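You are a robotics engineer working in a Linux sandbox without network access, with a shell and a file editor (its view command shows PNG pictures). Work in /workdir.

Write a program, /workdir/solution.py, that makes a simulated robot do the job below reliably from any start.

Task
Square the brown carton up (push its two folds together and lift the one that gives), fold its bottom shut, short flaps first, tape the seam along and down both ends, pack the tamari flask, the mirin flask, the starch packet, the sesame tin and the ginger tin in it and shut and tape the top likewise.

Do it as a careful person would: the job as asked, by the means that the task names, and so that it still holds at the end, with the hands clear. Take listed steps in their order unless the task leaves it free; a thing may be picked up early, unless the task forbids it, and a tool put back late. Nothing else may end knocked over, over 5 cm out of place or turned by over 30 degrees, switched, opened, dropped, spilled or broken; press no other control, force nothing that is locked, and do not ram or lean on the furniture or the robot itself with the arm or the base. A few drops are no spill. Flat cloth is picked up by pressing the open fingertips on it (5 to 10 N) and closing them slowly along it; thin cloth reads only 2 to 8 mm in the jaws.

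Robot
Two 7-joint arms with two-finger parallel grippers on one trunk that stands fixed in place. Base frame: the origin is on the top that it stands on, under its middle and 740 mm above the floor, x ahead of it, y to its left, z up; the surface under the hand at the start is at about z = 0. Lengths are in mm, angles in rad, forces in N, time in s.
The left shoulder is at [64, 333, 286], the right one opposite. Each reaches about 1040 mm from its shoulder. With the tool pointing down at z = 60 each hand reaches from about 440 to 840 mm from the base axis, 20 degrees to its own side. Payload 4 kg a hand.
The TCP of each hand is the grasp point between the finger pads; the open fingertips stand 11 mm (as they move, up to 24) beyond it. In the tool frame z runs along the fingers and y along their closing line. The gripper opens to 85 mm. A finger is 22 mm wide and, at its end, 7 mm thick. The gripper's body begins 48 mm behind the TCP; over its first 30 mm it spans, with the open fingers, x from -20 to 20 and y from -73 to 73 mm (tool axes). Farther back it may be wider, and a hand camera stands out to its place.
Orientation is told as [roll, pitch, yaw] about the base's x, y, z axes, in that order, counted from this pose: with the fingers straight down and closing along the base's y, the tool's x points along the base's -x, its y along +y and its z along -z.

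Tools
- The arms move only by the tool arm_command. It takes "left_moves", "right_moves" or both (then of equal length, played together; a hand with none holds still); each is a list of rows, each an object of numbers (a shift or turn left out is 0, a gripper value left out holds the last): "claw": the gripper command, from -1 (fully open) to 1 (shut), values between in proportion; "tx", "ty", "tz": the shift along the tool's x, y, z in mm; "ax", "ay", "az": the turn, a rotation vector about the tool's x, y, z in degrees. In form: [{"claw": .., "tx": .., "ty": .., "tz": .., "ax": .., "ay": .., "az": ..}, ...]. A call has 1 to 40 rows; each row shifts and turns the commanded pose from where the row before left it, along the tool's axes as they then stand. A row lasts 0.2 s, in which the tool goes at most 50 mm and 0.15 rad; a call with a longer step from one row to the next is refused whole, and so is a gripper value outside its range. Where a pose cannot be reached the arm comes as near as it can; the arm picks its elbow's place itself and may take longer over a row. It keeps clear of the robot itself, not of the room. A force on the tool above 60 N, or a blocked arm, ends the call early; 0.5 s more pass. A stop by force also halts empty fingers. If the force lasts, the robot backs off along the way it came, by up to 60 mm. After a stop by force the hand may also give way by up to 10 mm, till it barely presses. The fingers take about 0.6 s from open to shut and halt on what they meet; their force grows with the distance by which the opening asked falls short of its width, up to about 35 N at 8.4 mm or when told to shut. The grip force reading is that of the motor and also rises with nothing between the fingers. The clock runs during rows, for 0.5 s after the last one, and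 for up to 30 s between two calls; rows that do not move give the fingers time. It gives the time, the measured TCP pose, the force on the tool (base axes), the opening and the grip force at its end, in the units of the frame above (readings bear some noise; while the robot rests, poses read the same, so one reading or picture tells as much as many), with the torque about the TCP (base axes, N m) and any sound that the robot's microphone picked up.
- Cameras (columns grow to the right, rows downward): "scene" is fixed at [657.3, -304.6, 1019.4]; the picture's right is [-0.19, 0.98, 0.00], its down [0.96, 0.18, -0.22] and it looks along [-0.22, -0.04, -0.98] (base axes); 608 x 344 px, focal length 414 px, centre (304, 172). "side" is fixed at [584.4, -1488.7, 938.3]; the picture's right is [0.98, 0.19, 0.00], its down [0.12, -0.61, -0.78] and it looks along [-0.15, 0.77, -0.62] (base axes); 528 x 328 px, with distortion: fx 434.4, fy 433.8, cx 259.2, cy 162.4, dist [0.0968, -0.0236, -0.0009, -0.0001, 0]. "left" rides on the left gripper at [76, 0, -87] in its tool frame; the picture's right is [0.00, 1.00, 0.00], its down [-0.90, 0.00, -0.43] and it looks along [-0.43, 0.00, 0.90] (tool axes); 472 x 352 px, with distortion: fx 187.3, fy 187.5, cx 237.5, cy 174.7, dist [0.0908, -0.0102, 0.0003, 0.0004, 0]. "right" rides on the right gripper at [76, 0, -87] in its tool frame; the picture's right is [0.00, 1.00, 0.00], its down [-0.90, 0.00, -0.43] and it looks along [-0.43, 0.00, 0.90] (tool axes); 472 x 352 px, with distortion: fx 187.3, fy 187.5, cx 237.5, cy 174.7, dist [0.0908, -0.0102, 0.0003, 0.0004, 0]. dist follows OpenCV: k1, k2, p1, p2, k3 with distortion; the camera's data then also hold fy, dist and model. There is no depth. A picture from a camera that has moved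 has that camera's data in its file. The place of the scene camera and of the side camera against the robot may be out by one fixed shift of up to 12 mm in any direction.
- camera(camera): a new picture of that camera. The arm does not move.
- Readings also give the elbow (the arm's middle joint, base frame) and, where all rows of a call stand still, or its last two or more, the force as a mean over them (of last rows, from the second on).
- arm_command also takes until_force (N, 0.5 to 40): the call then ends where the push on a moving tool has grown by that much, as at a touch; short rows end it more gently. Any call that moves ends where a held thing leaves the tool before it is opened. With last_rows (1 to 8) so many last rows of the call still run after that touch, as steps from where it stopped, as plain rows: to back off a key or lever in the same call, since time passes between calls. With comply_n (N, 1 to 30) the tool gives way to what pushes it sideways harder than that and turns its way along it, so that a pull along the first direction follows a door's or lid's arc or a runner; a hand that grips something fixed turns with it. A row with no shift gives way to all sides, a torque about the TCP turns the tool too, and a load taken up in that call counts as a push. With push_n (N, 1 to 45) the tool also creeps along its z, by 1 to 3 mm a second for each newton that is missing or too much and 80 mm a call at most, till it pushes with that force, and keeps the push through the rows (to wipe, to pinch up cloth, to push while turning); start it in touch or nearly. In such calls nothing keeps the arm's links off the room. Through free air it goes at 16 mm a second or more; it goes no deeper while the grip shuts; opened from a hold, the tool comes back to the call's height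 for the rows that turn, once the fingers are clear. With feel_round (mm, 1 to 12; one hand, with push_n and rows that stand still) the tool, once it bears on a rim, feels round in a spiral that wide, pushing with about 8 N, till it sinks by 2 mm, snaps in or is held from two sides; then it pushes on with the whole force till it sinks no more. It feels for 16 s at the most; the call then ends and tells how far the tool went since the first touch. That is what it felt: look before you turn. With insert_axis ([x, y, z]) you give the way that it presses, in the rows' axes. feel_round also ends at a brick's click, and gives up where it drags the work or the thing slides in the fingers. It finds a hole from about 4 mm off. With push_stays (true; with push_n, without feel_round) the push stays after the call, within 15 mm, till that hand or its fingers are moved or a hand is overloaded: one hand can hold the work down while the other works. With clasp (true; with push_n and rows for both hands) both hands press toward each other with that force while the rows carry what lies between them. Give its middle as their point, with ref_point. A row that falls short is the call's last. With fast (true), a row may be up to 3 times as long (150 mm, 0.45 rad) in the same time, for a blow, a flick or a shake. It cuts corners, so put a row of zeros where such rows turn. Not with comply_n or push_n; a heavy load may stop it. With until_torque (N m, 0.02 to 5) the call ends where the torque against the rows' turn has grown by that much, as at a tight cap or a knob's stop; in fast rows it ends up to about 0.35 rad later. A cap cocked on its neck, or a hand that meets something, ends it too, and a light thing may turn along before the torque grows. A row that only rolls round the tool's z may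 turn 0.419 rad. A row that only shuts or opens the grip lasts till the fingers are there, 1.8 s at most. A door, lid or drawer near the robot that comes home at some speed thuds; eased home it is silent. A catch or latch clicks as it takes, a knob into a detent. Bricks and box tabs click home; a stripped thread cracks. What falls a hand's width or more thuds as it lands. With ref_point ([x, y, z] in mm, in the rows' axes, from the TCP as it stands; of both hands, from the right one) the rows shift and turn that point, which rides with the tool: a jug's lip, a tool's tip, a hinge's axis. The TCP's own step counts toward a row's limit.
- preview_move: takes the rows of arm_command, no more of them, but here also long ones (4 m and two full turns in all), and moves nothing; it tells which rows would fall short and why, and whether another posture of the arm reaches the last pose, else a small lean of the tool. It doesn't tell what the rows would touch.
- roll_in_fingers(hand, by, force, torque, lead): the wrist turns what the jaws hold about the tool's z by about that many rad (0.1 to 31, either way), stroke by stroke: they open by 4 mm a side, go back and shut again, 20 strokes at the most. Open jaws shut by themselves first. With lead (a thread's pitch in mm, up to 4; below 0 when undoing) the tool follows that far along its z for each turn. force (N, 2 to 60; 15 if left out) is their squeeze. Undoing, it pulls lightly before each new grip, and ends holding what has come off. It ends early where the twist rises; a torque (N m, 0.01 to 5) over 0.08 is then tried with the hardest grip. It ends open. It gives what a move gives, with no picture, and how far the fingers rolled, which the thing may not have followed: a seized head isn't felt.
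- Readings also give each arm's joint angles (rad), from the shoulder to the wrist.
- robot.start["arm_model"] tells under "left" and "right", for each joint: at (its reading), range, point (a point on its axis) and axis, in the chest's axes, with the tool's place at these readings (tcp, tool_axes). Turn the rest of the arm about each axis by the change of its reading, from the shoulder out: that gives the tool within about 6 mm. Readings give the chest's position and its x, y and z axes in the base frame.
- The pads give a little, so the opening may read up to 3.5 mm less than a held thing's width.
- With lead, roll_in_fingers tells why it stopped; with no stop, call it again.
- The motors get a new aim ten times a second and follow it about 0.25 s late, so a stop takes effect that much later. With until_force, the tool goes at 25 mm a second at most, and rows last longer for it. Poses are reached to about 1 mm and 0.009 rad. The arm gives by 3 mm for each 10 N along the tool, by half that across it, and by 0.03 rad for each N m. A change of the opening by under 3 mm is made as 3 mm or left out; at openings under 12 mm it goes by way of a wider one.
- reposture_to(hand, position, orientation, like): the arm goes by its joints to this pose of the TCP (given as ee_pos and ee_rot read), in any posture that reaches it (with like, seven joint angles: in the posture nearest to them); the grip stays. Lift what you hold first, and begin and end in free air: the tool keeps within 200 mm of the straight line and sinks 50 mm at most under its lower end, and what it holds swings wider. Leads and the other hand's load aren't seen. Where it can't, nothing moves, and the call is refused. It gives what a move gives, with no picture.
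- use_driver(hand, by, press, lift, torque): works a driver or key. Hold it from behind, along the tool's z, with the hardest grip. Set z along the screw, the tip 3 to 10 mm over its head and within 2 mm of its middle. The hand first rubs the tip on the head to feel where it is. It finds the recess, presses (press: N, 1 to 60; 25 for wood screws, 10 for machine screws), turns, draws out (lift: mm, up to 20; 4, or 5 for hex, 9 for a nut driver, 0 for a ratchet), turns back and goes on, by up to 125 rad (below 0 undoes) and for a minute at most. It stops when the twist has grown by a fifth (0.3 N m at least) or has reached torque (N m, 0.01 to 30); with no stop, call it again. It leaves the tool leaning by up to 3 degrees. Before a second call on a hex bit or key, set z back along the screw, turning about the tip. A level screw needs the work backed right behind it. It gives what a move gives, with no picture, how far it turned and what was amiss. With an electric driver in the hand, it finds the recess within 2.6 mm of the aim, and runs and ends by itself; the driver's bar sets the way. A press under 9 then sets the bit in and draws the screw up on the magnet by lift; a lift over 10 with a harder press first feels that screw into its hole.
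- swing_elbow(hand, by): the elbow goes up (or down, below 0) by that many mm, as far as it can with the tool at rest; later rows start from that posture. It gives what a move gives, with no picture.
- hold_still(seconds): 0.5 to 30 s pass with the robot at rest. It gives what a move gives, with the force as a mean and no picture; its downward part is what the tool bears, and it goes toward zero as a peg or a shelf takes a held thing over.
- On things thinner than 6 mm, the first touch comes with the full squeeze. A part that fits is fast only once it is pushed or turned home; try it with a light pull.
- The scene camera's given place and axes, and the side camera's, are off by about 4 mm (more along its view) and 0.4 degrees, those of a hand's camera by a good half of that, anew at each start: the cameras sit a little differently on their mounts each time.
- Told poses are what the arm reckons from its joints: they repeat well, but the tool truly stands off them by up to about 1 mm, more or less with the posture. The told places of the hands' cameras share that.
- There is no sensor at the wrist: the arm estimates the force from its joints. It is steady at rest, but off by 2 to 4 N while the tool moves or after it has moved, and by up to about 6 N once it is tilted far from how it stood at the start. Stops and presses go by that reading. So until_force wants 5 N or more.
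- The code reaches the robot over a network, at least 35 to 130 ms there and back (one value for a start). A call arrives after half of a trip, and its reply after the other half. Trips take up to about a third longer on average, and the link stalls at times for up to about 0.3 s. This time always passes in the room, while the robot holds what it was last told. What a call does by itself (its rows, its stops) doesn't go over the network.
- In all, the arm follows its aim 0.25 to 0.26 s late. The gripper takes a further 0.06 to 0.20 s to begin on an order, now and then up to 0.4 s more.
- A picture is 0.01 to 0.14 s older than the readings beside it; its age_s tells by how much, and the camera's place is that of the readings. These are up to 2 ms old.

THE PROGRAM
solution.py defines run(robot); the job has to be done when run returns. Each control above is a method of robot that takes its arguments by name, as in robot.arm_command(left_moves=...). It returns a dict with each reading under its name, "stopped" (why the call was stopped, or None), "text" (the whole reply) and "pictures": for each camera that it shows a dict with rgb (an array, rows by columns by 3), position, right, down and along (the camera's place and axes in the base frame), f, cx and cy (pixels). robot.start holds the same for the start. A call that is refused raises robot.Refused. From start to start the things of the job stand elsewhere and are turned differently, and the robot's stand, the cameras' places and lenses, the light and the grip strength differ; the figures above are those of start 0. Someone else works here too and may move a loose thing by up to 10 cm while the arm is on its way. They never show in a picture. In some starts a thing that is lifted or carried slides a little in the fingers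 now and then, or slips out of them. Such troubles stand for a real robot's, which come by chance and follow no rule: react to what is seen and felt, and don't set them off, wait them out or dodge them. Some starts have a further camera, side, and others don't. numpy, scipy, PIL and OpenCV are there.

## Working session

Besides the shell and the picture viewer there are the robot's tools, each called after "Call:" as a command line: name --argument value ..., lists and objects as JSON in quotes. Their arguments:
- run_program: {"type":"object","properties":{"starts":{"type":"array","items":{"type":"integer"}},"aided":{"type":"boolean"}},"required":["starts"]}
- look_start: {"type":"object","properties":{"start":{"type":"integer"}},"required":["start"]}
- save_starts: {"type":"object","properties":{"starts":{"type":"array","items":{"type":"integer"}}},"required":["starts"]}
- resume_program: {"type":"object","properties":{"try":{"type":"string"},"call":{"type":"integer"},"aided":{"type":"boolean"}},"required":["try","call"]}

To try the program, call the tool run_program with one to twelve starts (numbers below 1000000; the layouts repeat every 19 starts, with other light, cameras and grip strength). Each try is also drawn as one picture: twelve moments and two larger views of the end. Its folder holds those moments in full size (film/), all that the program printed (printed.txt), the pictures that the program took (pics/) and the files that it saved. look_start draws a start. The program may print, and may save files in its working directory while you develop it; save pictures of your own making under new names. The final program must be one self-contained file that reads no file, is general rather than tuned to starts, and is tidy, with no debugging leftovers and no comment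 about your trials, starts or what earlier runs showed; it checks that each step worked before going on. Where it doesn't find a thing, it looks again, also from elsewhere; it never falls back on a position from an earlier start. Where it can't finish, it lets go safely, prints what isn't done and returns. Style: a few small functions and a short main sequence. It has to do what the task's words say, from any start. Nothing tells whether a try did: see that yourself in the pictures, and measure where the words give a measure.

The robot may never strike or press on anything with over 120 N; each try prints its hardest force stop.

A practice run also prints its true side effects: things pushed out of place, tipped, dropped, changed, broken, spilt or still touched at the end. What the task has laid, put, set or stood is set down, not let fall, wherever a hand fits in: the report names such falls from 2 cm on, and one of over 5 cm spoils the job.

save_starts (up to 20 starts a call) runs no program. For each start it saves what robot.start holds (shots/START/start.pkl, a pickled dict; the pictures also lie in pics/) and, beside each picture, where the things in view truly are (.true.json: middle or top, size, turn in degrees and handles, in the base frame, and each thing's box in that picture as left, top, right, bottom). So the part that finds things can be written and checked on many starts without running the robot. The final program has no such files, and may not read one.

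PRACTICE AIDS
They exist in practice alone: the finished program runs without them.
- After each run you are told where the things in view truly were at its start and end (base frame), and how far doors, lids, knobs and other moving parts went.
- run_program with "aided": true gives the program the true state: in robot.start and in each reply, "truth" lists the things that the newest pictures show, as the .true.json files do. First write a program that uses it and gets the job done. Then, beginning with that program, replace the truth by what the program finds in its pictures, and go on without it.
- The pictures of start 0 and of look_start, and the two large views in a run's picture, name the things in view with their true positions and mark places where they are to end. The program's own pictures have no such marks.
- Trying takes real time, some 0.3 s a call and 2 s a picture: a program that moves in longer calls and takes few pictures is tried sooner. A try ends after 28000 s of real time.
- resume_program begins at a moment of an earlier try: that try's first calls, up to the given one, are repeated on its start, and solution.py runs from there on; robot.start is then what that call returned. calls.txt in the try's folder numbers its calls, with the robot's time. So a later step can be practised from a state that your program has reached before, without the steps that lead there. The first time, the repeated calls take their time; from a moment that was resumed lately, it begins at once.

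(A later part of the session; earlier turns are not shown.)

```bash
cd /workdir && ls && wc -l src/*.py && cat src/a_base.py
```

```text
__pycache__
build.sh
data.py
dev.py
dry.py
dv.py
ed.py
ev.sh
lg.sh
lib.py
mont.py
old
pics
plan.py
prog.py
runs
shots
solution.py
src
start0
steps.py
tm.py
util.py
v
whole.py
  287 src/a_base.py
  267 src/b_vision.py
  610 src/c_steps.py
 1164 total
"""Square up a flat carton, tape its bottom, pack five goods into it and tape its top.

Lengths are in mm and angles in degrees; poses are 4 x 4 matrices in the table frame, which is
the base frame turned so that x runs along the table and y toward the wall.
"""
from collections import namedtuple
from contextlib import suppress
from functools import partial

import cv2
import numpy as np
from scipy.spatial.transform import Rotation

L, R = HANDS = 'left', 'right'
X, Y, Z = np.eye(3)
inv = np.linalg.inv


class Trouble(Exception):
    """A step did not go as planned."""


def check(good, complaint):
    if not good:
        raise Trouble(complaint)


# ---------------------------------------------------------------- geometry

def sin(degrees):
    return np.sin(np.radians(degrees))


def cos(degrees):
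    return np.cos(np.radians(degrees))


def unit(vector):
    return np.asarray(vector, float) / np.linalg.norm(vector)


def pose(point, axes=np.eye(3)):
    frame = np.eye(4)
    frame[:3, :3], frame[:3, 3] = axes, point
    return frame


def shift(*offset):
    return pose(np.ravel(offset))


def turn(axis, degrees):
    return pose(0, Rotation.from_rotvec(axis * np.radians(degrees)).as_matrix())


def spot(x, y, yaw, z=0):
    return shift(x, y, z) @ turn(Z, yaw)


def aim(point, z, x=None, y=None):
    """The frame at a point with this z axis and its x (or y) axis near the one given."""
    z = unit(z)
    x = np.cross(y, z) if x is None else np.asarray(x, float)
    x = unit(x - z * (x @ z))
    return pose(point, np.column_stack([x, np.cross(z, x), z]))


def at(frame, points):
    return np.asarray(points, float) @ frame[:3, :3].T + frame[:3, 3]


def raised(frame, height):
    return shift(0, 0, height) @ frame


def backed(tool, distance):
    return tool @ shift(0, 0, -distance)


def rotation_between(a, b):
    return Rotation.from_matrix(a[:3, :3].T @ b[:3, :3]).as_rotvec()


def blend(a, b, share):
    part = Rotation.from_rotvec(rotation_between(a, b) * share).as_matrix()
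    return pose(a[:3, 3] + share * (b[:3, 3] - a[:3, 3]), a[:3, :3] @ part)


def gap(a, b):
    """Distance and angle between two poses."""
    return np.linalg.norm(a[:3, 3] - b[:3, 3]), np.degrees(np.linalg.norm(rotation_between(a, b)))


def near(a, b, distance, angle):
    return np.all(np.less(gap(a, b), (distance, angle)))


# ---------------------------------------------------------------- arms and hands

BASE = turn(Z, 45)
DOWN = aim(0, -Z, x=X)
CAMERA = aim([76, 0, -87], [-.431, 0, .902], x=Y)
SHOULDER = {L: at(BASE, [60, 330, 286]), R: at(BASE, [60, -330, 286])}
UPPER_ARM, FOREARM, WRIST = 421, 314.4, 309.5
JOINT_RANGE = np.array([3.05, 2.2, 3.05, 2.53, 3.05, 2.04, 3.05])


def tip(width):
    """How far the fingertips stand beyond the TCP at this opening."""
    return 24 - 57 * (1 - np.sqrt(1 - ((width / 2 - 5) / 57) ** 2))


def lean(toward_x, toward_y, spin):
    """Fingers down with the camera at heading spin, and the wrist leaning toward +x and +y."""
    return turn(X, -toward_y) @ turn(Y, toward_x) @ turn(Z, spin) @ DOWN


def slant(heading, angle, spin=0):
    """Fingers slanting toward a heading; the camera is on that side, or spin from it."""
    return turn(Z, heading) @ turn(Y, -angle) @ turn(Z, spin) @ DOWN


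def touch(frame, attitude, point, normal=Z, width=0):
    """The tool pose whose fingertips lie against the plane through a point of the frame."""
    across = np.abs(normal @ attitude[:3, :3])
    stand_off = 10 * across[0] + (width / 2 + 6) * across[1]
    return backed(frame @ shift(point + normal * stand_off) @ attitude, tip(width))


def watch(eye, target, top, tilt):
    """The tool pose whose camera sees the target tilt degrees above the picture's middle."""
    view = aim(eye, np.subtract(target, eye), y=-np.asarray(top, float))
    return view @ turn(X, -tilt) @ inv(CAMERA)


def limbs(hand, tool, swivel=0):
    """Elbow and wrist, from the shoulder, with the elbow swivelled out of its highest place."""
    wrist = at(tool, [0, 0, -WRIST]) - SHOULDER[hand]
    span, along = np.clip(np.linalg.norm(wrist), 110, 735), unit(wrist)
    up = unit(Z - along * along[2])
    foot = (UPPER_ARM ** 2 - FOREARM ** 2 + span ** 2) / (2 * span)
    outward = up * cos(swivel) + np.cross(along, up) * sin(swivel)
    return foot * along + np.sqrt(UPPER_ARM ** 2 - foot ** 2) * outward, wrist


def posture(hand, tool, swivel=0):
    """The joint angles (rad) that put the tool there with the elbow up."""
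    elbow, wrist = (point @ BASE[:3, :3] for point in limbs(hand, tool, swivel))
    q1, q2 = np.arctan2(elbow[1], elbow[0]), np.arccos(elbow[2] / UPPER_ARM)
    if elbow[:2] @ wrist[:2] < 0:
        q1, q2 = q1 - np.copysign(np.pi, q1), -q2
    upper = Rotation.from_euler('ZY', [q1, q2]).as_matrix()
    forearm = unit(wrist - elbow) @ upper
    q3, q4 = np.arctan2(forearm[1], forearm[0]), np.arccos(forearm[2])
    lower = upper @ Rotation.from_euler('ZY', [q3, q4]).as_matrix()
    rest = lower.T @ (inv(BASE) @ tool @ turn(Z, 180))[:3, :3]
    q5, q6, q7 = Rotation.from_matrix(rest).as_euler('ZYZ')
    side = 1 if hand == L else -1
    return np.array([-side * q1, q2, side * q3, q4, side * q5, q6, side * q7])


def reaches(hand, *tools):
    """Whether the arm takes all these poses with some play left in its joints."""
    return all(np.linalg.norm(limbs(hand, tool)[1]) < 725
               and np.all(np.abs(posture(hand, tool)) < JOINT_RANGE - .06) for tool in tools)


def hand_balls(tool, width):
    """Centres and radii of balls that fill the hand."""
    end = tip(width)
    finger = [(x, width / 2 + 3.5, end - z, 4.5) for x in (-6, 6) for z in (4, 12, 20)]
    finger += [(x, width / 2 + 8, end - 32, 8) for x in (-6, 6)]
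    finger += [(0, width / 2 + 12, end - 48, 14), (0, width / 5 + 40, -58, 16),
               (0, width / 8 + 46, -74, 17), (55, 25, -175, 20)]
    body = [(0, 0, -68, 21), (76, 0, -97, 24), (50, 0, -115, 14), (-52, 0, -118, 24)]
    body += [(0, 0, -z, 42) for z in range(100, 320, 35)]
    balls = np.vstack([finger, np.multiply(finger, [1, -1, 1, 1]), body])
    return at(tool, balls[:, :3]), balls[:, 3]


def clearance(hand, tool, width, blocks):
    """The hand's distance from its own arm and from blocks, each a frame on the table and a size."""
    centres, radii = hand_balls(tool, width)
    elbow = limbs(hand, tool)[0]
    arm = SHOULDER[hand] + np.vstack([np.linspace(-250 * Z, 0, 6), np.linspace(0, .8 * elbow, 8)])
    distances = [np.linalg.norm(centres[:, None] - arm, axis=2).min(axis=1) - 65]
    for frame, size in blocks:
        half = np.divide(size, 2)
        outside = np.abs(at(inv(frame), centres) - half * Z) - half
        distances.append(np.linalg.norm(np.maximum(outside, 0), axis=1))
    return (np.array(distances) - radii).min()


class Bot:
    """The robot, steered by poses in the table frame."""

    def __init__(self, robot):
        self.robot, self.state = robot, robot.start
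        self.goal = {hand: self.tool(hand) for hand in HANDS}
        self.carrying = self.box = None
        self.places, self.homes = {}, {}  # where things were last seen, and where tools belong

    def tool(self, hand):
        axes = Rotation.from_euler('xyz', self.state[hand + '_ee_rot']).as_matrix()
        return BASE @ pose(self.state[hand + '_ee_pos'], axes) @ turn(Y, 180)

    def force(self, hand):
        return BASE[:3, :3] @ self.state[hand + '_force']

    def width(self, hand):
        return self.state[hand + '_gripper_width']

    def call(self, control, **arguments):
        """Use a control, and tell what stopped it short, if anything."""
        try:
            self.state = getattr(self.robot, control)(**arguments)
        except self.robot.Refused as refusal:
            raise Trouble(f'a move was refused: {refusal}')
        stop = self.state['stopped'] or ('out of reach' in self.state['text'] and 'out of reach')
        if stop or 'push_n' in arguments:
            self.goal.update({hand: self.tool(hand) for hand in HANDS
                              if self.state['stopped'] or hand + '_moves' in arguments})
        return stop

    def move(self, left=None, right=None, jaws=None, step=45, swing=8, wait=0, **options):
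        """Play a pose or a list of poses on each hand; jaws holds new openings by hand."""
        paths = {hand: list(np.reshape(path, (-1, 4, 4)))
                 for hand, path in zip(HANDS, (left, right)) if path is not None}
        tracks = {hand: [self.goal[hand]] for hand in paths}
        for stations in zip(*paths.values()):
            legs = [(track, track[-1], end) for track, end in zip(tracks.values(), stations)]
            count = max(int(max(np.divide(gap(a, b), (step, swing))) + .999) for _, a, b in legs)
            for track, a, b in legs:
                track += [blend(a, b, share) for share in np.linspace(0, 1, max(count, 1) + 1)[1:]]
        for track in tracks.values():
            track += [track[-1]] * wait
        for first in range(0, len(track) - 1, 40):
            parts = {hand: track[first:first + 41] for hand, track in tracks.items()}
            self.goal.update({hand: part[-1] for hand, part in parts.items()})
            moves = {hand + '_moves': rows(part, (jaws or {}).get(hand)) for hand, part in parts.items()}
            stop = self.call('arm_command', **moves, **options)
            if stop and 'left the tool' in stop and not self.carrying:
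                return self.move(**{hand: path[-1] for hand, path in paths.items()},
                                 jaws=jaws, step=step, **options)
            if stop and 'until_force' in options:
                return
            check(not stop, stop)

    def go(self, hand, path, width=None, **options):
        self.move(**{hand: path}, jaws={hand: width}, **options)

    def feel(self, hand, tool, step=5):
        """Go toward a pose, and stop at a touch."""
        self.go(hand, tool, step=step, until_force=9)

    def grip(self, hand, width):
        self.go(hand, self.goal[hand], width)

    def grip_both(self, left, right):
        self.move(self.goal[L], self.goal[R], {L: left, R: right}, wait=3)

    def travel(self, hand, tool, swivel=0):
        """Go through free air by the joints, into the elbow-up posture."""
        if near(self.goal[hand], tool, .1, .1):
            return
        target = inv(BASE) @ tool @ turn(Y, 180)
        self.goal[hand] = tool
        stop = self.call('reposture_to', hand=hand, position=target[:3, 3].tolist(),
                         orientation=Rotation.from_matrix(target[:3, :3]).as_euler('xyz').tolist(),
                         like=posture(hand, tool, swivel).tolist())
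        check(not stop, stop)

    def look(self, camera):
        picture = self.robot.camera(camera=camera)['pictures'][camera]
        return View(picture, [(self.tool(hand), self.width(hand)) for hand in HANDS])


def rows(track, width):
    """The arm_command rows that lead along a list of poses."""
    result = []
    for a, b in zip(track, track[1:]):
        step = *(inv(a) @ b)[:3, 3], *np.degrees(rotation_between(a, b))
        result.append(dict(zip(('tx', 'ty', 'tz', 'ax', 'ay', 'az'), map(float, step))))
    if width is not None:
        result[0]['claw'] = float(np.clip(1 - 2 * width / 85, -1, 1))
    return result
```

```bash
cd /workdir && cat src/b_vision.py
```

```text
# ---------------------------------------------------------------- seeing

def tones(rgb):
    """Lightness and two colour differences; exposure and colour cast only add constants to them."""
    mix = np.float32([[.15, 1, 0], [.3, -1, -1], [.05, 0, 1]])
    return np.log(np.asarray(rgb, np.float32) + 15) @ mix


def blur(image, sigma):
    return cv2.GaussianBlur(image, (0, 0), sigma)


class View:
    """A picture, read at points of the room."""

    def __init__(self, picture, hands):
        self.picture, self.layers = picture, {}
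        axes = np.column_stack([picture[axis] for axis in ('right', 'down', 'along')])
        self.frame = BASE @ pose(picture['position'], axes)
        self.eye = self.frame[:3, 3]
        self.tones = tones(picture['rgb'])
        self.free = np.ones(self.tones.shape[:2], np.float32)
        for tool, width in hands:
            self.mask(*hand_balls(tool, width))
        slopes = blur(np.log(picture['rgb'].astype(np.float32) + 15), .7)
        gx, gy = (cv2.Sobel(slopes, -1, *order, scale=1 / 8) for order in ((1, 0), (0, 1)))
        strength = np.sqrt((gx * gx + gy * gy).sum(axis=2) + 1e-9)
        doubled = np.dstack([(gx * gx - gy * gy).sum(axis=2), (2 * gx * gy).sum(axis=2)])
        self.edges = doubled * (self.free / strength / (blur(strength, 3) + .02))[..., None]

    def mask(self, centres, radii):
        """Blank out what these balls hide."""
        depths = at(inv(self.frame), centres)[:, 2]
        for pixel, radius, depth in zip(self.pixels(centres, pose(0)), radii, depths):
            if depth > radius + 30:
                cv2.circle(self.free, pixel.astype(int).tolist(), int((radius + 5) * self.picture['f'] / depth), 0, -1)

    def pixels(self, points, frames):
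        """Columns and rows of points, for each of the frames that they may belong to."""
        picture, to_camera = self.picture, (inv(self.frame) @ frames).astype(np.float32)
        flat = np.reshape(points, (-1, 3)).astype(np.float32)
        x, y, z = np.moveaxis(to_camera[..., :3, :3] @ flat.T + to_camera[..., :3, 3:], -2, 0)
        x, y = x / np.maximum(z, 1), y / np.maximum(z, 1)
        k1, k2 = np.float32(picture.get('dist', (0, 0))[:2])
        square = np.minimum(x * x + y * y, 4)
        scale = picture['f'] * (1 + k1 * square + k2 * square ** 2)
        pixels = np.stack([x * scale + picture['cx'], y * scale + picture['cy']], axis=-1)
        return pixels.reshape(*np.shape(frames)[:-2], *np.shape(points)[:-1], 2).astype(np.float32)

    def read(self, layer, pixels, sigma=.5):
        """A layer's values at pixels, blurred by about sigma pixels; zero outside the picture."""
        key = layer, round(2 * np.log2(max(sigma, .5)))
        if key not in self.layers:
            self.layers[key] = blur(getattr(self, layer), 2 ** (key[1] / 2))
        table = pixels.reshape(-1, pixels.shape[-2], 2)
        values = [cv2.remap(self.layers[key], table[first:first + 30000], None, cv2.INTER_LINEAR)
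                  for first in range(0, len(table), 30000)]
        return np.concatenate(values).reshape(*pixels.shape[:-1], -1)

    def spread(self, frames, length):
        """How many pixels a length takes up at the frames' place."""
        return length * self.picture['f'] / np.linalg.norm(frames[:, :3, 3].mean(axis=0) - self.eye)

    def edge_fit(self, lines, frames, slack):
        """For each frame and each short line, how clearly an edge runs along it."""
        start, end = (self.pixels(lines[..., index, :], frames) for index in (0, 1))
        dx, dy = np.moveaxis(end - start, -1, 0)
        seen = self.read('edges', (start + end) / 2, self.spread(frames, slack))
        along = seen[..., 0] * (dy * dy - dx * dx) - seen[..., 1] * 2 * dx * dy
        return np.tanh(along / (dx * dx + dy * dy + .05))

    def colour_fit(self, look, frames, slack):
        """For each frame, the correlation of the tones seen at a look's spots with its own."""
        def covariance(a, b):
            sums = [np.einsum('fs,fsc->fc', weights, values) for values in (a, b)]
            return np.einsum('fs,fsc,fsc->f', weights, a, b) - (sums[0] * sums[1]).sum(axis=1) / total

        pixels = self.pixels(look.spots, frames)
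        seen = self.read('tones', pixels, self.spread(frames, slack))
        own = np.broadcast_to(look.tones, seen.shape)
        weights = self.read('free', pixels)[..., 0] * look.weights
        total = weights.sum(axis=1) + 1e-6
        contrast = covariance(own, own)
        scale = np.sqrt(np.maximum((covariance(seen, seen) + .1 * contrast) * contrast, 1e-3))
        return covariance(seen, own) / scale * np.minimum(1, 1.25 * total / look.weights.sum())


def around(reach, step, swing, notch):
    """A grid of slides and turns in the x-y plane."""
    slides, turns = (size * np.arange(-round(span / size), round(span / size) + 1) for span, size in ((reach, step), (swing, notch)))
    frames = np.tile([turn(Z, angle) for angle in turns], (len(slides), len(slides), 1, 1, 1))
    frames[..., 0, 3], frames[..., 1, 3] = slides[:, None, None], slides[:, None]
    return frames.reshape(-1, 4, 4)


def best_frame(rate, middle, reach, step, swing, notch):
    """The best rated frame near a given one, and its rating; the leaders of each round go on to a finer one."""
    frames = middle @ around(reach, step, swing, notch)
    while True:
        ratings = rate(frames, step / 3)
        leaders = np.argsort(-ratings)[:len(frames) // 80 + 4]
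        if step < .5:
            return frames[leaders[0]], ratings[leaders[0]]
        step, notch = step * .55, notch * .55
        frames = (frames[leaders, None] @ around(step, step, notch, notch)).reshape(-1, 4, 4)


def trace(corners, spacing):
    """Short lines, as pairs of points, spread along a chain of corners."""
    corners, lines = np.asarray(corners, float), []
    for a, b in zip(corners, corners[1:]):
        count = max(1, round(np.linalg.norm(b - a) / spacing))
        lines += [a + (b - a) * (index + .5) / count + np.outer([-1, 1], unit(b - a)) for index in range(count)]
    return np.array(lines)


def oblong(x0, x1, y0, y1):
    return [(x0, y0), (x1, y0), (x1, y1), (x0, y1)]


def disc(x, y, radius):
    return [(x + radius * cos(angle), y + radius * sin(angle)) for angle in range(0, 360, 15)]


Look = namedtuple('Look', 'lines spots tones weights cell trust')
GREY, LABEL, KRAFT, RED = (170, 170, 170), (205, 205, 195), (150, 115, 75), (175, 50, 50)


def painted(cell, trust, *faces):
    """How a thing looks from above: faces (outline, height, colour) painted in turn over the table.

    It is sampled once a cell, and trust tells how much its colours count beside its edges.
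    """
    spots, colours, weights, lines = [], [], [], []
    for x, y in around(12 * cell, cell, 0, 1)[:, :2, 3]:
        depths = [cv2.pointPolygonTest(np.float32(outline), (x, y), True) for outline, _, _ in faces]
        layers = [(0, GREY, .25)] + [(*face[1:], 1) for face, depth in zip(faces, depths) if depth > 0]
        if max(depths) > -1.5 * cell:
            height, colour, weight = layers[-1]
            spots, colours, weights = spots + [(x, y, height)], colours + [colour], weights + [weight]
    for outline, height, _ in faces:
        spacing = min(cell, cv2.arcLength(np.float32(outline), True) / 22)
        lines.append(trace([(*corner, height) for corner in (*outline, outline[0])], spacing))
    return Look(np.vstack(lines), np.array(spots), tones(colours), np.float32(weights), cell, trust)


def flask(body, cap):
    neck = [(23, -13), (39, -7.5), (39, 7.5), (23, 13)]
    return painted(6.7, 1.2, (neck, 22, body), (oblong(-54, 23.5, -16, 16), 28, body),
                   (oblong(-44.5, 16, -11, 11), 33, LABEL), (oblong(39.5, 54, -10, 10), 22, cap))


def tin(radius, height, body):
    return painted(6, 1.2, (disc(0, 0, radius), height, body), (oblong(-17, 17, -10, 10), height, LABEL))


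LOOKS = {'tamari flask': flask((40, 30, 30), RED),
         'mirin flask': flask((180, 140, 45), LABEL),
         'starch packet': painted(8, .25, (oblong(-37, 37, -21, 21), 36, (180, 140, 90))),
         'sesame tin': tin(22.5, 38, (55, 125, 90)),
         'ginger tin': tin(21.5, 40, (210, 115, 60)),
         'carton': painted(20, .5, (oblong(-167, -33, -117, 117), 7, KRAFT),
                           (oblong(-27, 167, -120, 120), 13, KRAFT), (oblong(-170, 170, -48, 48), 12, KRAFT)),
         'tape gun': painted(14, .8, (oblong(-150, -22, -28, -8), 42, RED), (disc(36.5, 9.5, 54), 55, (185, 120, 55)),
                             (disc(36.5, 9.5, 38), 55, RED), (disc(142, -50.5, 11.5), 55, (45, 45, 45)))}


def locate(views, name, middle, reach):
    """The frame of a thing that lies within reach of the middle, however it is turned, or None."""
    def rate(frames, slack):
        return np.mean([view.edge_fit(look.lines, frames, slack).mean(axis=1)
                        + view.colour_fit(look, frames, slack) * look.trust for view in views], axis=0)

    look = LOOKS[name]
    frame, rating = best_frame(rate, middle, reach, min(1.4 * look.cell, 20), 180, 20)
    NOTE.append(rating - .55 - .4 * look.trust)
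    return frame if rating > .55 + .4 * look.trust else None
NOTE=[]

def locate_held_gun(view, expected):
    """The frame of the tape gun, which can slide and turn along the jaws that hold it, or None."""
    def rate(frames, slack):
        return view.edge_fit(choices, frames, slack).mean(axis=2).max(axis=1)

    hub = shift(36.5, 0, 55) @ turn(X, 90)
    rings = [[(*corner, z) for corner in disc(36.5, 9.5, radius)] for radius, z in ((54, 55), (38, 55), (14, 59))]
    lines = np.vstack([trace(ring, 15) for ring in rings] + [trace([(-22, -25, 42), (-22, -11, 42)], 2)])
    choices = np.array([at(inv(hub), lines + aside * Y) for aside in np.linspace(-5, 5, 11)])
    frame, rating = best_frame(rate, expected @ hub, 24, 3, 15, 3)
    NOTE.append(rating)
    return frame @ inv(hub) if rating > .4 else None


# The standing carton's frame lies under its middle, x along the seam. Flap angles count inward
# from upright and are listed for the sides +x, -x, +y and -y; bare is a flap's length without tape.

Box = namedtuple('Box', 'frame top flaps bare', defaults=[72])


def panel(top, side, angle=None, length=72):
    """The corners of a flap at an angle, or without one of the wall under it."""
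    distance, half, fold = (102, 70, top - 6) if side < 2 else (72, 100, top - 2)
    hinge = turn(Z, (0, 180, 90, -90)[side]) @ shift(distance, 0, fold)
    if angle is None:
        return at(hinge, [(2, y * (half + 2), z) for y, z in ((-1, 0), (-1, -fold), (1, -fold), (1, 0))])
    return at(hinge @ turn(Y, -angle), [(0, y * (half - 2), z) for y, z in ((-1, 0), (-1, length), (1, length), (1, 0))])


def in_sight(points, eye, panels):
    """Which points no panel hides from the eye."""
    free = np.ones(points.shape[:-1], bool)
    for a, b, _, d in panels:
        axes = inv(np.column_stack([b - a, d - a, unit(np.cross(b - a, d - a))]))
        source, ends = axes @ (eye - a), (points - a) @ axes.T
        hits = source + (ends - source) * source[2] / (source[2] - ends[..., 2:] + 1e-9)
        free &= (ends[..., 2] * np.sign(source[2]) > -3) | (np.abs(hits[..., :2] - .5).max(axis=-1) > .5)
    return free


def locate_box(views, expected):
    """The standing carton with the angles of its upper flaps, or None."""
    def sighted(outlines, others):
        """The lines of some alternative outlines, and per view which of them can be seen."""
        lines = np.array([trace(outline, 15) for outline in outlines])
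        shown = [in_sight(lines.mean(axis=2), at(inv(frame), view.eye), others)
                 & (view.read('free', view.pixels(lines.mean(axis=2), frame))[..., 0] > .5) for view in views]
        return lines, shown

    def support(lines, shown, frames, slack):
        return sum((view.edge_fit(lines, frames, slack) * seen).sum(axis=-1) for view, seen in zip(views, shown))

    def flap_choices(side, changes):
        others = walls + [panel(top, other, flaps[other]) for other in range(4) if other != side]
        return sighted([panel(top, side, flaps[side] + change, expected.bare) for change in changes], others)

    def rate(frames, slack):
        total = sum(support(*part, frames, slack).max(axis=1) for part in parts)
        return total / (sum(np.mean(shown, axis=1).sum() for _, shown in parts) + 20)

    frame, top, flaps = expected.frame, expected.top, list(expected.flaps)
    walls = [panel(top, side) for side in range(4)]
    for reach, step, swing, play in ((110, 11, 28, [0]), (12, 4, 6, range(-9, 10, 3)), (4, 2, 2, range(-4, 5, 2))):
        panels = walls + [panel(top, side, flaps[side]) for side in range(4)]
        parts = [sighted([wall], panels) for wall in walls] + [flap_choices(side, play) for side in range(4)]
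        frame, rating = best_frame(rate, frame, reach, step, swing, step / 2)
        for side in (2, 3) if min(flaps[2:]) > 45 else (2, 3, 0, 1):
            changes = np.arange(-90, 91, 2) - flaps[side]
            fits = support(*flap_choices(side, changes), frame[None], step / 3)[0]
            flaps[side] += changes[np.argmax(fits - np.abs(changes) / 15)]
    NOTE.append(rating)
    return expected._replace(frame=frame, flaps=tuple(flaps)) if rating > .35 else None


def is_taped(views, box):
    """Whether a strip that is redder than the card beside it covers the seam and both ends."""
    def redness(view, point):
        reds = view.read('tones', view.pixels(point + np.outer([-10, 10, -46, 46], Y), frame), 1)[:, 1]
        return reds[:2].min() - reds[2:].mean()

    frame, top = box.frame, box.top
    places = [([x, 0, top], Z) for x in range(-90, 91, 30)]
    places += [([104 * side, 0, top - 26], side * X) for side in (1, -1)]
    NOTE2[:] = [max(redness(view, point) for view in views if (at(inv(frame), view.eye) - point) @ normal > 0) for point, normal in places]; NOTE.append(min(NOTE2))
    return all(any(redness(view, point) > .04 for view in views
                   if (at(inv(frame), view.eye) - point) @ normal > 0) for point, normal in places)
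NOTE2=[]
```

```bash
cd /workdir && cat src/c_steps.py | head -420
```

```text
# ---------------------------------------------------------------- finding things, and trying again

OPENING, WORK, LANDING = spot(230, 225, 105), spot(250, 145, 120), spot(265, 160, 85)
CARTON_AREA, GUN_AREA, GOODS_AREA = shift(800, -50, 0), shift(1030, 0, 0), shift(560, -20, 0)
LOOKOUT = {L: watch([130, 340, 430], [235, 150, 90], -Z, 10),
           R: watch([430, 60, 430], [235, 150, 90], -Z, 10)}
REST = shift(-30, 270, 400) @ lean(0, 0, 90)


def toward_shoulder(tool):
    """The pose, drawn in toward the right shoulder as far as the arm's reach asks."""
    wrist = limbs(R, tool)[1]
    return shift(-unit(wrist) * max(0, np.linalg.norm(wrist) - 715)) @ tool


def survey(bot, *names):
    """Look the table over from above until the places of these things are known."""
    usual = {'carton': CARTON_AREA, 'tape gun': GUN_AREA}.get(names[0], GOODS_AREA)
    first, second = ((-110, -80), (50, 10)), ((-120, 60), (20, -130))
    rounds = [(usual, first, 250), (usual, second, 340)]
    rounds += [(area, first, 340) for area in (GOODS_AREA, CARTON_AREA) if area is not usual]
    bot.grip(R, 85)
    for area, stations, reach in rounds:
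        views = []
        for x, y in stations:
            tool = watch([x, y, 470], [x / 2, y / 2 + 10, 0], Y, 12)
            bot.travel(R, toward_shoulder(area @ tool))
            views.append(bot.look(R))
        for name in names:
            frame = None if name in bot.places else locate(views, name, area, reach)
            if frame is not None:
                bot.places[name] = frame
        missing = [name for name in names if name not in bot.places]
        if not missing:
            return
    raise Trouble('cannot find the ' + ', the '.join(missing))


def close_in(bot, name, hover):
    """Bring the right hand to hover(frame) until its camera finds the thing where it is expected."""
    for _ in range(4):
        if name not in bot.places:
            survey(bot, name)
        expected = bot.places.pop(name)
        bot.travel(R, hover(expected))
        seen = locate([bot.look(R)], name, expected, 110)
        if seen is not None:
            bot.places[name] = seen
            if gap(seen, expected)[0] < 15:
                if not near(hover(seen), hover(expected), 40, 15):
                    bot.travel(R, hover(seen))
                return seen
    raise Trouble(f'cannot make out the {name} from close by')


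def find_box(bot, hands=(R, L), **expected):
    """Look at the standing carton, expecting these changes, with the hands that are free."""
    for rise in (0, 70):
        for hand in hands:
            bot.grip(hand, 85)
            bot.travel(hand, raised(LOOKOUT[hand], rise))
        box = locate_box([bot.look(hand) for hand in hands], bot.box._replace(**expected))
        if box:
            bot.box = box
            return box
    raise Trouble('cannot find the standing carton')


def back_off(bot, hands=HANDS):
    """Set down what is still carried, let go, and draw the hands up out of the way."""
    if bot.carrying == 'tape gun' and bot.width(R) > 15:
        stow_gun(bot)
    if bot.carrying and bot.width(R) > 2:
        bot.feel(R, raised(bot.goal[R], 20 - bot.goal[R][2, 3]))
    bot.carrying = None
    for hand in hands:
        tool = bot.goal[hand] = bot.tool(hand)
        if tool[2, 3] < 300:
            bot.grip(hand, min(85, bot.width(hand) + 12))
            with suppress(Trouble):
                bot.go(hand, [backed(tool, 25), raised(backed(tool, 25), 150)], step=25)


def retry(step, bot, *arguments, hands=HANDS):
    """Run a step; after trouble back its hands off, look at the standing carton and repeat it."""
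    for _ in range(3):
        try:
            return step(bot, *arguments)
        except Trouble as trouble:
            print(f'Trying again: {trouble}.')
            back_off(bot, hands)
            if hands == HANDS:
                find_box(bot)
    return step(bot, *arguments)


# ---------------------------------------------------------------- squaring up
# The flat carton's frame lies under its middle, y pointing from the bottom flaps to the top flaps.

UPSIDE_DOWN, UPRIGHT = 169, 100  # heights of the standing carton's upper folds


def pinch(hinge, along=0, slope=0):
    """The tool pose that pinches a flap; the hinge's y axis runs out along the flap."""
    return hinge @ shift(along, 55, 0) @ turn(Z, slope) @ aim(0, -Y, x=X)


def lying_flap(flat, angle):
    """Hinge of the flat carton's upper long bottom flap."""
    return flat @ shift(70, -48, 11) @ turn(X, 180 - angle)


def standing_flap(frame, side, corner, angle):
    """Hinge of a long bottom flap when the carton stands on its top flaps, opened to a corner angle."""
    middle = side * (70 * np.array([cos(corner), sin(corner), 0]) + 2 * Y) + UPSIDE_DOWN * Z
    return frame @ shift(middle) @ turn(Z, 90 - 90 * side) @ turn(X, 90 - angle)


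def close_on_flap(bot, hand):
    bot.grip(hand, 0)
    check(2 < bot.width(hand) < 6, 'the flap is not between the fingers')


def raise_flap(bot):
    """Hold the flat carton down with one finger and bend a bottom flap up with the other."""
    def straddle(flat, roll, width, press, y=-29):
        """The hand rolled about its holding fingertip, which stands at y on the carton."""
        def tool(x, roll):
            hand = aim([0, -width / 2, tip(width)], -Z, x=X)
            return flat @ shift(x, y, 13 - press) @ turn(X, -roll) @ hand

        reached = (x for x in (60, 35, 10) if reaches(R, raised(tool(x, -5), 60), tool(x, 55)))
        return tool(next(reached, -10), roll)

    def hover(flat):
        return toward_shoulder(raised(straddle(flat, -5, 85, 0, -44), 150))

    bot.grip(R, 85)
    flat = close_in(bot, 'carton', hover)
    bot.go(R, straddle(flat, -5, 85, -15, -44))
    bot.go(R, [straddle(flat, -5, 85, -3, -44), straddle(flat, -5, 85, -3)], step=5)
    bot.go(R, straddle(flat, -5, 85, 6), step=5)
    for stage in ((-5, 81, 6), (10, 78, 7), (20, 74, 7), (30, 70, 9), (42, 67, 7), (55, 64, 5)):
        end = straddle(flat, *stage)
        bot.go(R, [blend(bot.goal[R], end, .5), end], stage[1] - 3, swing=4)
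    check(bot.width(R) > 62, 'the flap slid off the finger')
    bot.go(R, straddle(flat, 55, 85, -3), 85, wait=3)
    bot.places['carton'] = flat @ shift(0, 14, 0)
    bot.go(R, [backed(bot.goal[R], 30), hover(bot.places['carton'])])
    return close_in(bot, 'carton', hover)


def take_carton(bot, flat):
    """Pinch the raised flap; gives the hand's pose against the flap's hinge."""
    def approach(angle, along, slope):
        grasp = pinch(lying_flap(flat, angle), along, slope)
        return backed(grasp, 45), grasp

    choices = [(angle, along, slope) for angle in (30, 40, 50, 62)
               for slope in (0, 15, 28) for along in (0, -40, -75)]
    choice = next((choice for choice in choices if reaches(R, *approach(*choice))), None)
    check(choice, 'the carton lies out of reach')
    before, grasp = approach(*choice)
    bot.grip(R, min(85, 144 * sin(choice[0] - 26) + 18))
    bot.travel(R, toward_shoulder(raised(before, 70)))
    bot.go(R, before)
    bot.go(R, grasp, step=15)
    close_on_flap(bot, R)
    bot.carrying = 'carton'
    del bot.places['carton']
    return pinch(np.eye(4), *choice[1:])


def stand_carton(bot, grasp):
    """Carry the flat carton over the goods and stand it on its top flaps in front of both arms."""
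    hinge = standing_flap(OPENING, -1, 2, 28)
    lying = bot.goal[R] @ inv(grasp)
    hanging = aim([*lying[:2, 3], 255], np.cross(lying[:3, 0], Z), y=Z)
    lift = [pose(blend(lying, hanging, rise)[:3, 3], blend(lying, hanging, share)[:3, :3])
            for rise, share in ((.15, .05), (.6, .4), (1, 1))]
    bot.go(R, [toward_shoulder(frame @ grasp) for frame in lift])
    for x, y, yaw in ((680, -120, -10), (490, 20, -35), (330, 150, -65)):
        bot.travel(R, spot(x, y, yaw, 255) @ turn(X, 90) @ grasp)
    bot.travel(R, raised(hinge @ grasp, 60))
    bot.go(R, hinge @ grasp, step=15)
    check(bot.width(R) > 2, 'the carton slipped out of the fingers')
    bot.grip(R, 13)
    bot.go(R, pinch(hinge), step=10, swing=4)
    close_on_flap(bot, R)


def unfold(bot):
    """Bring the two folds together until the corners are overbent, so that they stay square."""
    def hands(stations):
        return ([pinch(standing_flap(frame, 1, corner, 3), -70) for frame, corner in stations],
                [pinch(standing_flap(frame, -1, corner, 28)) for frame, corner in stations])

    grasp = pinch(standing_flap(OPENING, 1, 2, 0), -70)
    bot.grip(L, 20)
    bot.travel(L, raised(grasp, 60))
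    bot.go(L, grasp, step=15)
    close_on_flap(bot, L)
    bot.move(*hands([(OPENING, corner) for corner in np.linspace(2, 135, 20)]), step=10, wait=10)
    bot.move(*hands([(OPENING, corner) for corner in np.linspace(135, 90, 8)]), step=10)
    bot.move(*hands([(raised(blend(OPENING, WORK, share), 4 * sin(180 * share)), 90)
                     for share in np.linspace(0, 1, 6)]), step=10)
    bot.carrying = None
    bot.grip_both(20, 20)
    bot.move(backed(bot.goal[L], 70), backed(bot.goal[R], 70), step=20)


def square_up(bot):
    bot.go(L, pose([240, 220, 380], bot.goal[L][:3, :3]))
    bot.travel(L, REST)
    retry(lambda bot: stand_carton(bot, take_carton(bot, raise_flap(bot))), bot, hands=[R])
    unfold(bot)
    bot.box = Box(WORK, UPSIDE_DOWN, (0, 0, 0, -26))
    find_box(bot)


# ---------------------------------------------------------------- folding the flaps

HOLDING = slant(302, 26, 180)  # the left hand's attitude on the shut flaps


def shove(bot, goal):
    """Slide the open carton over the table by its short flaps."""
    def hands(frame, z):
        return [touch(frame, lean(0, 0, 180 + 90 * side), [102 * side, 0, box.top + z]) for side in (1, -1)]

    box = bot.box
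    if near(box.frame, goal, 15, 6):
        return
    bot.grip_both(40, 40)
    for hand, tool in zip((R, L), hands(box.frame, 100)[::-1]):
        bot.travel(hand, tool)
    bot.move(*hands(box.frame, 30), step=20)
    bot.grip_both(0, 0)
    path = [hands(blend(box.frame, goal, share), 32) for share in np.linspace(0, 1, 8)]
    bot.move(*zip(*path), step=12, wait=2)
    bot.move(*hands(goal, 30), {L: 25, R: 25}, wait=2)
    bot.move(*hands(goal, 100))
    check(near(find_box(bot, frame=goal).frame, goal, 15, 6), 'the carton did not slide into place')


def fold_short_flaps(bot):
    """Overbend both short flaps at once, so that they stay nearly shut and the carton in place."""
    def stroke(side, toward_x, toward_y):
        return [touch(box.frame, lean(toward_x * share, toward_y * share, 90 - 90 * side),
                      [side * (102 - inward), 0, box.top + z], 0 * Z)
                for inward, z, share in ((-28, 91, 0), (-28, 48, 0), (10, 46, .3), (35, 28, .7),
                                         (50, 1, 1), (52, -37, 1), (50, 1, 1), (50, 101, 1))]

    box = bot.box
    left, right = stroke(1, 25, 0), stroke(-1, -7, -4)
    bot.grip_both(0, 0)
    bot.travel(R, right[0])
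    bot.travel(L, left[0], swivel=15)
    bot.move(left[1:5], right[1:5], step=12, wait=2)
    bot.move(left[5], right[5], step=8, wait=10)
    bot.move(left[6:], right[6:], step=20)
    check(min(find_box(bot, flaps=(70, 70, *box.flaps[2:])).flaps[:2]) > 45, 'a short flap did not fold')


def on_flap(box, side, attitude, x, angle, radius, off=0):
    """Fingertips against the outside of a long flap, at a radius from its fold."""
    normal = np.array([0, side * cos(angle), sin(angle)])
    point = np.array([x, side * (72 - radius * sin(angle)), box.top - 2 + radius * cos(angle)])
    return touch(box.frame, attitude, point + (2 + off) * normal, normal)


def on_seam(box, x, y, z, width=85):
    return touch(box.frame, HOLDING, [x, y, box.top + z], width=width)


def fold_long_flaps(bot):
    """Fold the long flaps over the short ones, and leave the left hand holding both down."""
    def on_short_flaps(z):
        return touch(box.frame, slant(90, 15), [0, -36, box.top + (z if first < 30 else 100)], width=85)

    box = bot.box
    left, right = partial(on_flap, box, 1, HOLDING, -20), partial(on_flap, box, -1, slant(38, 33), 35)
    first, second = box.flaps[2:]
    bot.grip_both(0, 85)
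    bot.travel(L, left(first, 105, 4))
    bot.travel(R, on_short_flaps(100))
    bot.move([left(first, 64, 12)] * 2, [on_short_flaps(23), on_short_flaps(-30)], step=20)
    sweep = [left(angle, 63 - angle / 4) for angle in np.linspace(first, 90, 16)]
    bot.go(L, [*sweep, left(90, 40, -4)], step=6, wait=2)
    bot.go(R, [on_short_flaps(18), on_short_flaps(100)], 85, step=20)
    bot.go(R, right(second, 105, 14), 0)
    sweep = [right(angle, 52 - angle / 20) for angle in np.linspace(second, 90, 12)]
    bot.go(R, [right(second, 55, 12), *sweep, right(90, 47, -4)], step=12, wait=2)
    for z in (1, -5):
        bot.go(L, on_seam(box, -55, 0, z, 65), 65, step=8, wait=2)
    bot.go(R, right(90, 27, 110))
    check(min(find_box(bot, [R], flaps=(90,) * 4).flaps[2:]) > 75, 'a long flap is not shut')


# ---------------------------------------------------------------- taping
# The gun's frame lies under its middle, x from the handle to the roller, z along the roll's axle.

ROLLER = np.array([142, -50.5, 29])
GUN_GRASP = shift(-55, -17, 25.5) @ turn(Y, -39) @ DOWN
GUN_AT_HAND = spot(950, -25, 90)
GUN_AIRBORNE = spot(800, -20, 90, 171) @ GUN_GRASP
TAIL = 46  # how far the tape runs down each end


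def at_hand(gun):
    return reaches(R, gun @ GUN_GRASP, backed(gun @ GUN_GRASP, 60))


def slide_gun(bot, goal):
    """Press two fingertips on the roll and slide the gun over the table."""
    def on_roll(frame, z):
        attitude = slant(-90, np.clip((frame[0, 3] - 930) / 5, 15, 52))
        return touch(frame, attitude, [38, -12, 54 + z], width=70)

    def hover(frame):
        return toward_shoulder(on_roll(frame, 130))

    bot.grip(R, 85)
    gun = close_in(bot, 'tape gun', hover)
    bot.homes.setdefault('tape gun', gun)
    if near(gun, goal, 15, 10):
        return
    bot.go(R, on_roll(gun, 15), 70)
    bot.go(R, on_roll(gun, -10), step=6, wait=2)
    bot.go(R, [on_roll(blend(gun, goal, share), -10) for share in np.linspace(0, 1, 16)], step=15, wait=2)
    bot.go(R, hover(goal), 85)
    bot.places['tape gun'] = goal
    check(near(close_in(bot, 'tape gun', hover), goal, 20, 15), 'the tape gun did not slide into place')


def fetch_gun(bot):
    """Take the gun by its handle, after sliding it nearer if it lies too far out for that."""
    def hover(frame):
        return toward_shoulder(raised(backed(frame @ GUN_GRASP, 60), 70))

    if 'tape gun' not in bot.places:
        survey(bot, 'tape gun')
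    if not at_hand(bot.places['tape gun']):
        slide_gun(bot, GUN_AT_HAND)
    bot.grip(R, 85)
    gun = close_in(bot, 'tape gun', hover)
    check(at_hand(gun), 'the tape gun lies out of reach')
    bot.go(R, backed(gun @ GUN_GRASP, 60), 55)
    bot.feel(R, gun @ GUN_GRASP)
    bot.grip(R, 0)
    check(18 < bot.width(R) < 27, 'the handle of the tape gun is not between the fingers')
    bot.carrying = 'tape gun'
    bot.homes.setdefault('tape gun', bot.places.pop('tape gun'))
    bot.go(R, raised(bot.goal[R], 20), step=10)
    bot.go(R, GUN_AIRBORNE)
    gun_grasp(bot)


def gun_grasp(bot):
    """The tool's pose in the frame of the gun that it holds."""
    gun = locate_held_gun(bot.look(R), bot.tool(R) @ inv(GUN_GRASP))
    check(gun is not None and bot.width(R) > 18, 'the tape gun slipped in the fingers')
    return inv(gun) @ bot.tool(R)


def stow_gun(bot):
    """Lay the gun down where it came from, or as near to that as the hand reaches."""
    place = bot.homes['tape gun'] if at_hand(bot.homes['tape gun']) else GUN_AT_HAND
    bot.goal[R] = bot.tool(R)
    if bot.goal[R][0, 3] < 520:
        bot.go(R, pose([520, 40, 300], blend(bot.goal[R], GUN_AIRBORNE, .4)[:3, :3]))
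    bot.go(R, GUN_AIRBORNE)
    grasp = place @ gun_grasp(bot)
    bot.go(R, raised(grasp, 25))
    bot.feel(R, raised(grasp, -3), step=3)
    bot.carrying, bot.places['tape gun'] = None, place
    bot.grip(R, 55)
    bot.go(R, [backed(grasp, 60), toward_shoulder(raised(backed(grasp, 60), 120))])


def run_tape(bot):
    """Roll the tape up the far end, along the seam and down the near end, and cut it off."""
    def gun(x, z, slope):
        """The gun with its roller at x and z from the middle of the top, its handle raised by slope."""
        return box.frame @ shift(x, 0, box.top + z) @ turn(Y, slope) @ aim(0, -Y, x=X) @ shift(-ROLLER)

    def roll(*stations, step=5, **options):
        path = []
        for a, b in zip(stations, stations[1:]):
            count = int(max(np.hypot(b[0] - a[0], b[1] - a[1]) / step, abs(b[2] - a[2]) / 2)) + 1
            path += [gun(*station) @ grasp for station in np.linspace(a, b, count + 1)[1:]]
        bot.go(R, path, **options)

    box, hold = bot.box, partial(on_seam, bot.box)
    ready = gun(125, 60, 80) @ GUN_GRASP
    bot.go(R, [pose([420, 120, 380], blend(bot.goal[R], ready, .7)[:3, :3]), ready])
    grasp = gun_grasp(bot)
    roll((125, 60, 80), (127, 30, 82), (127, -TAIL, 82), step=20)
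    roll((127, -TAIL, 82), (101, -TAIL, 82), step=3, wait=2)
    roll((101, -TAIL, 82), (101, -5, 82), (98, 3, 82), (60, 2, 80))
    bot.go(L, [hold(-55, 0, 30), hold(40, 105, 70)], 85)
    roll((60, 2, 80), (-15, -1, 55), (-90, -4, 30.5))
    bot.go(L, [hold(45, 0, 30), hold(45, 0, -6)], step=15)
    roll((-90, -4, 30.5), (-105, -3, 30), (-112, -3, 30), (-117, -8, 30), (-117, -16, 30), step=3)
    press = dict(push_n=7, insert_axis=(box.frame[:3, 0] @ bot.goal[R][:3, :3]).tolist())
    bot.go(R, bot.goal[R], wait=4, **press)
    bot.go(R, raised(bot.goal[R], 16 - TAIL), step=4, **press)
    x, _, z = at(inv(box.frame) @ bot.goal[R] @ inv(grasp), ROLLER) - box.top * Z
    roll((x, z, 30), (x, z, 54))
    roll((x, z, 54), (x - 40, z, 54), (-170, 60, 50), step=20)
    bot.go(L, hold(45, 40, 150), 85)


def seal(bot):
    """Fold the upper flaps, short ones first, and tape the seam."""
    if max(bot.box.flaps) < 15:
        shove(bot, WORK)
    if min(bot.box.flaps[:2]) < 45:
        fold_short_flaps(bot)
```

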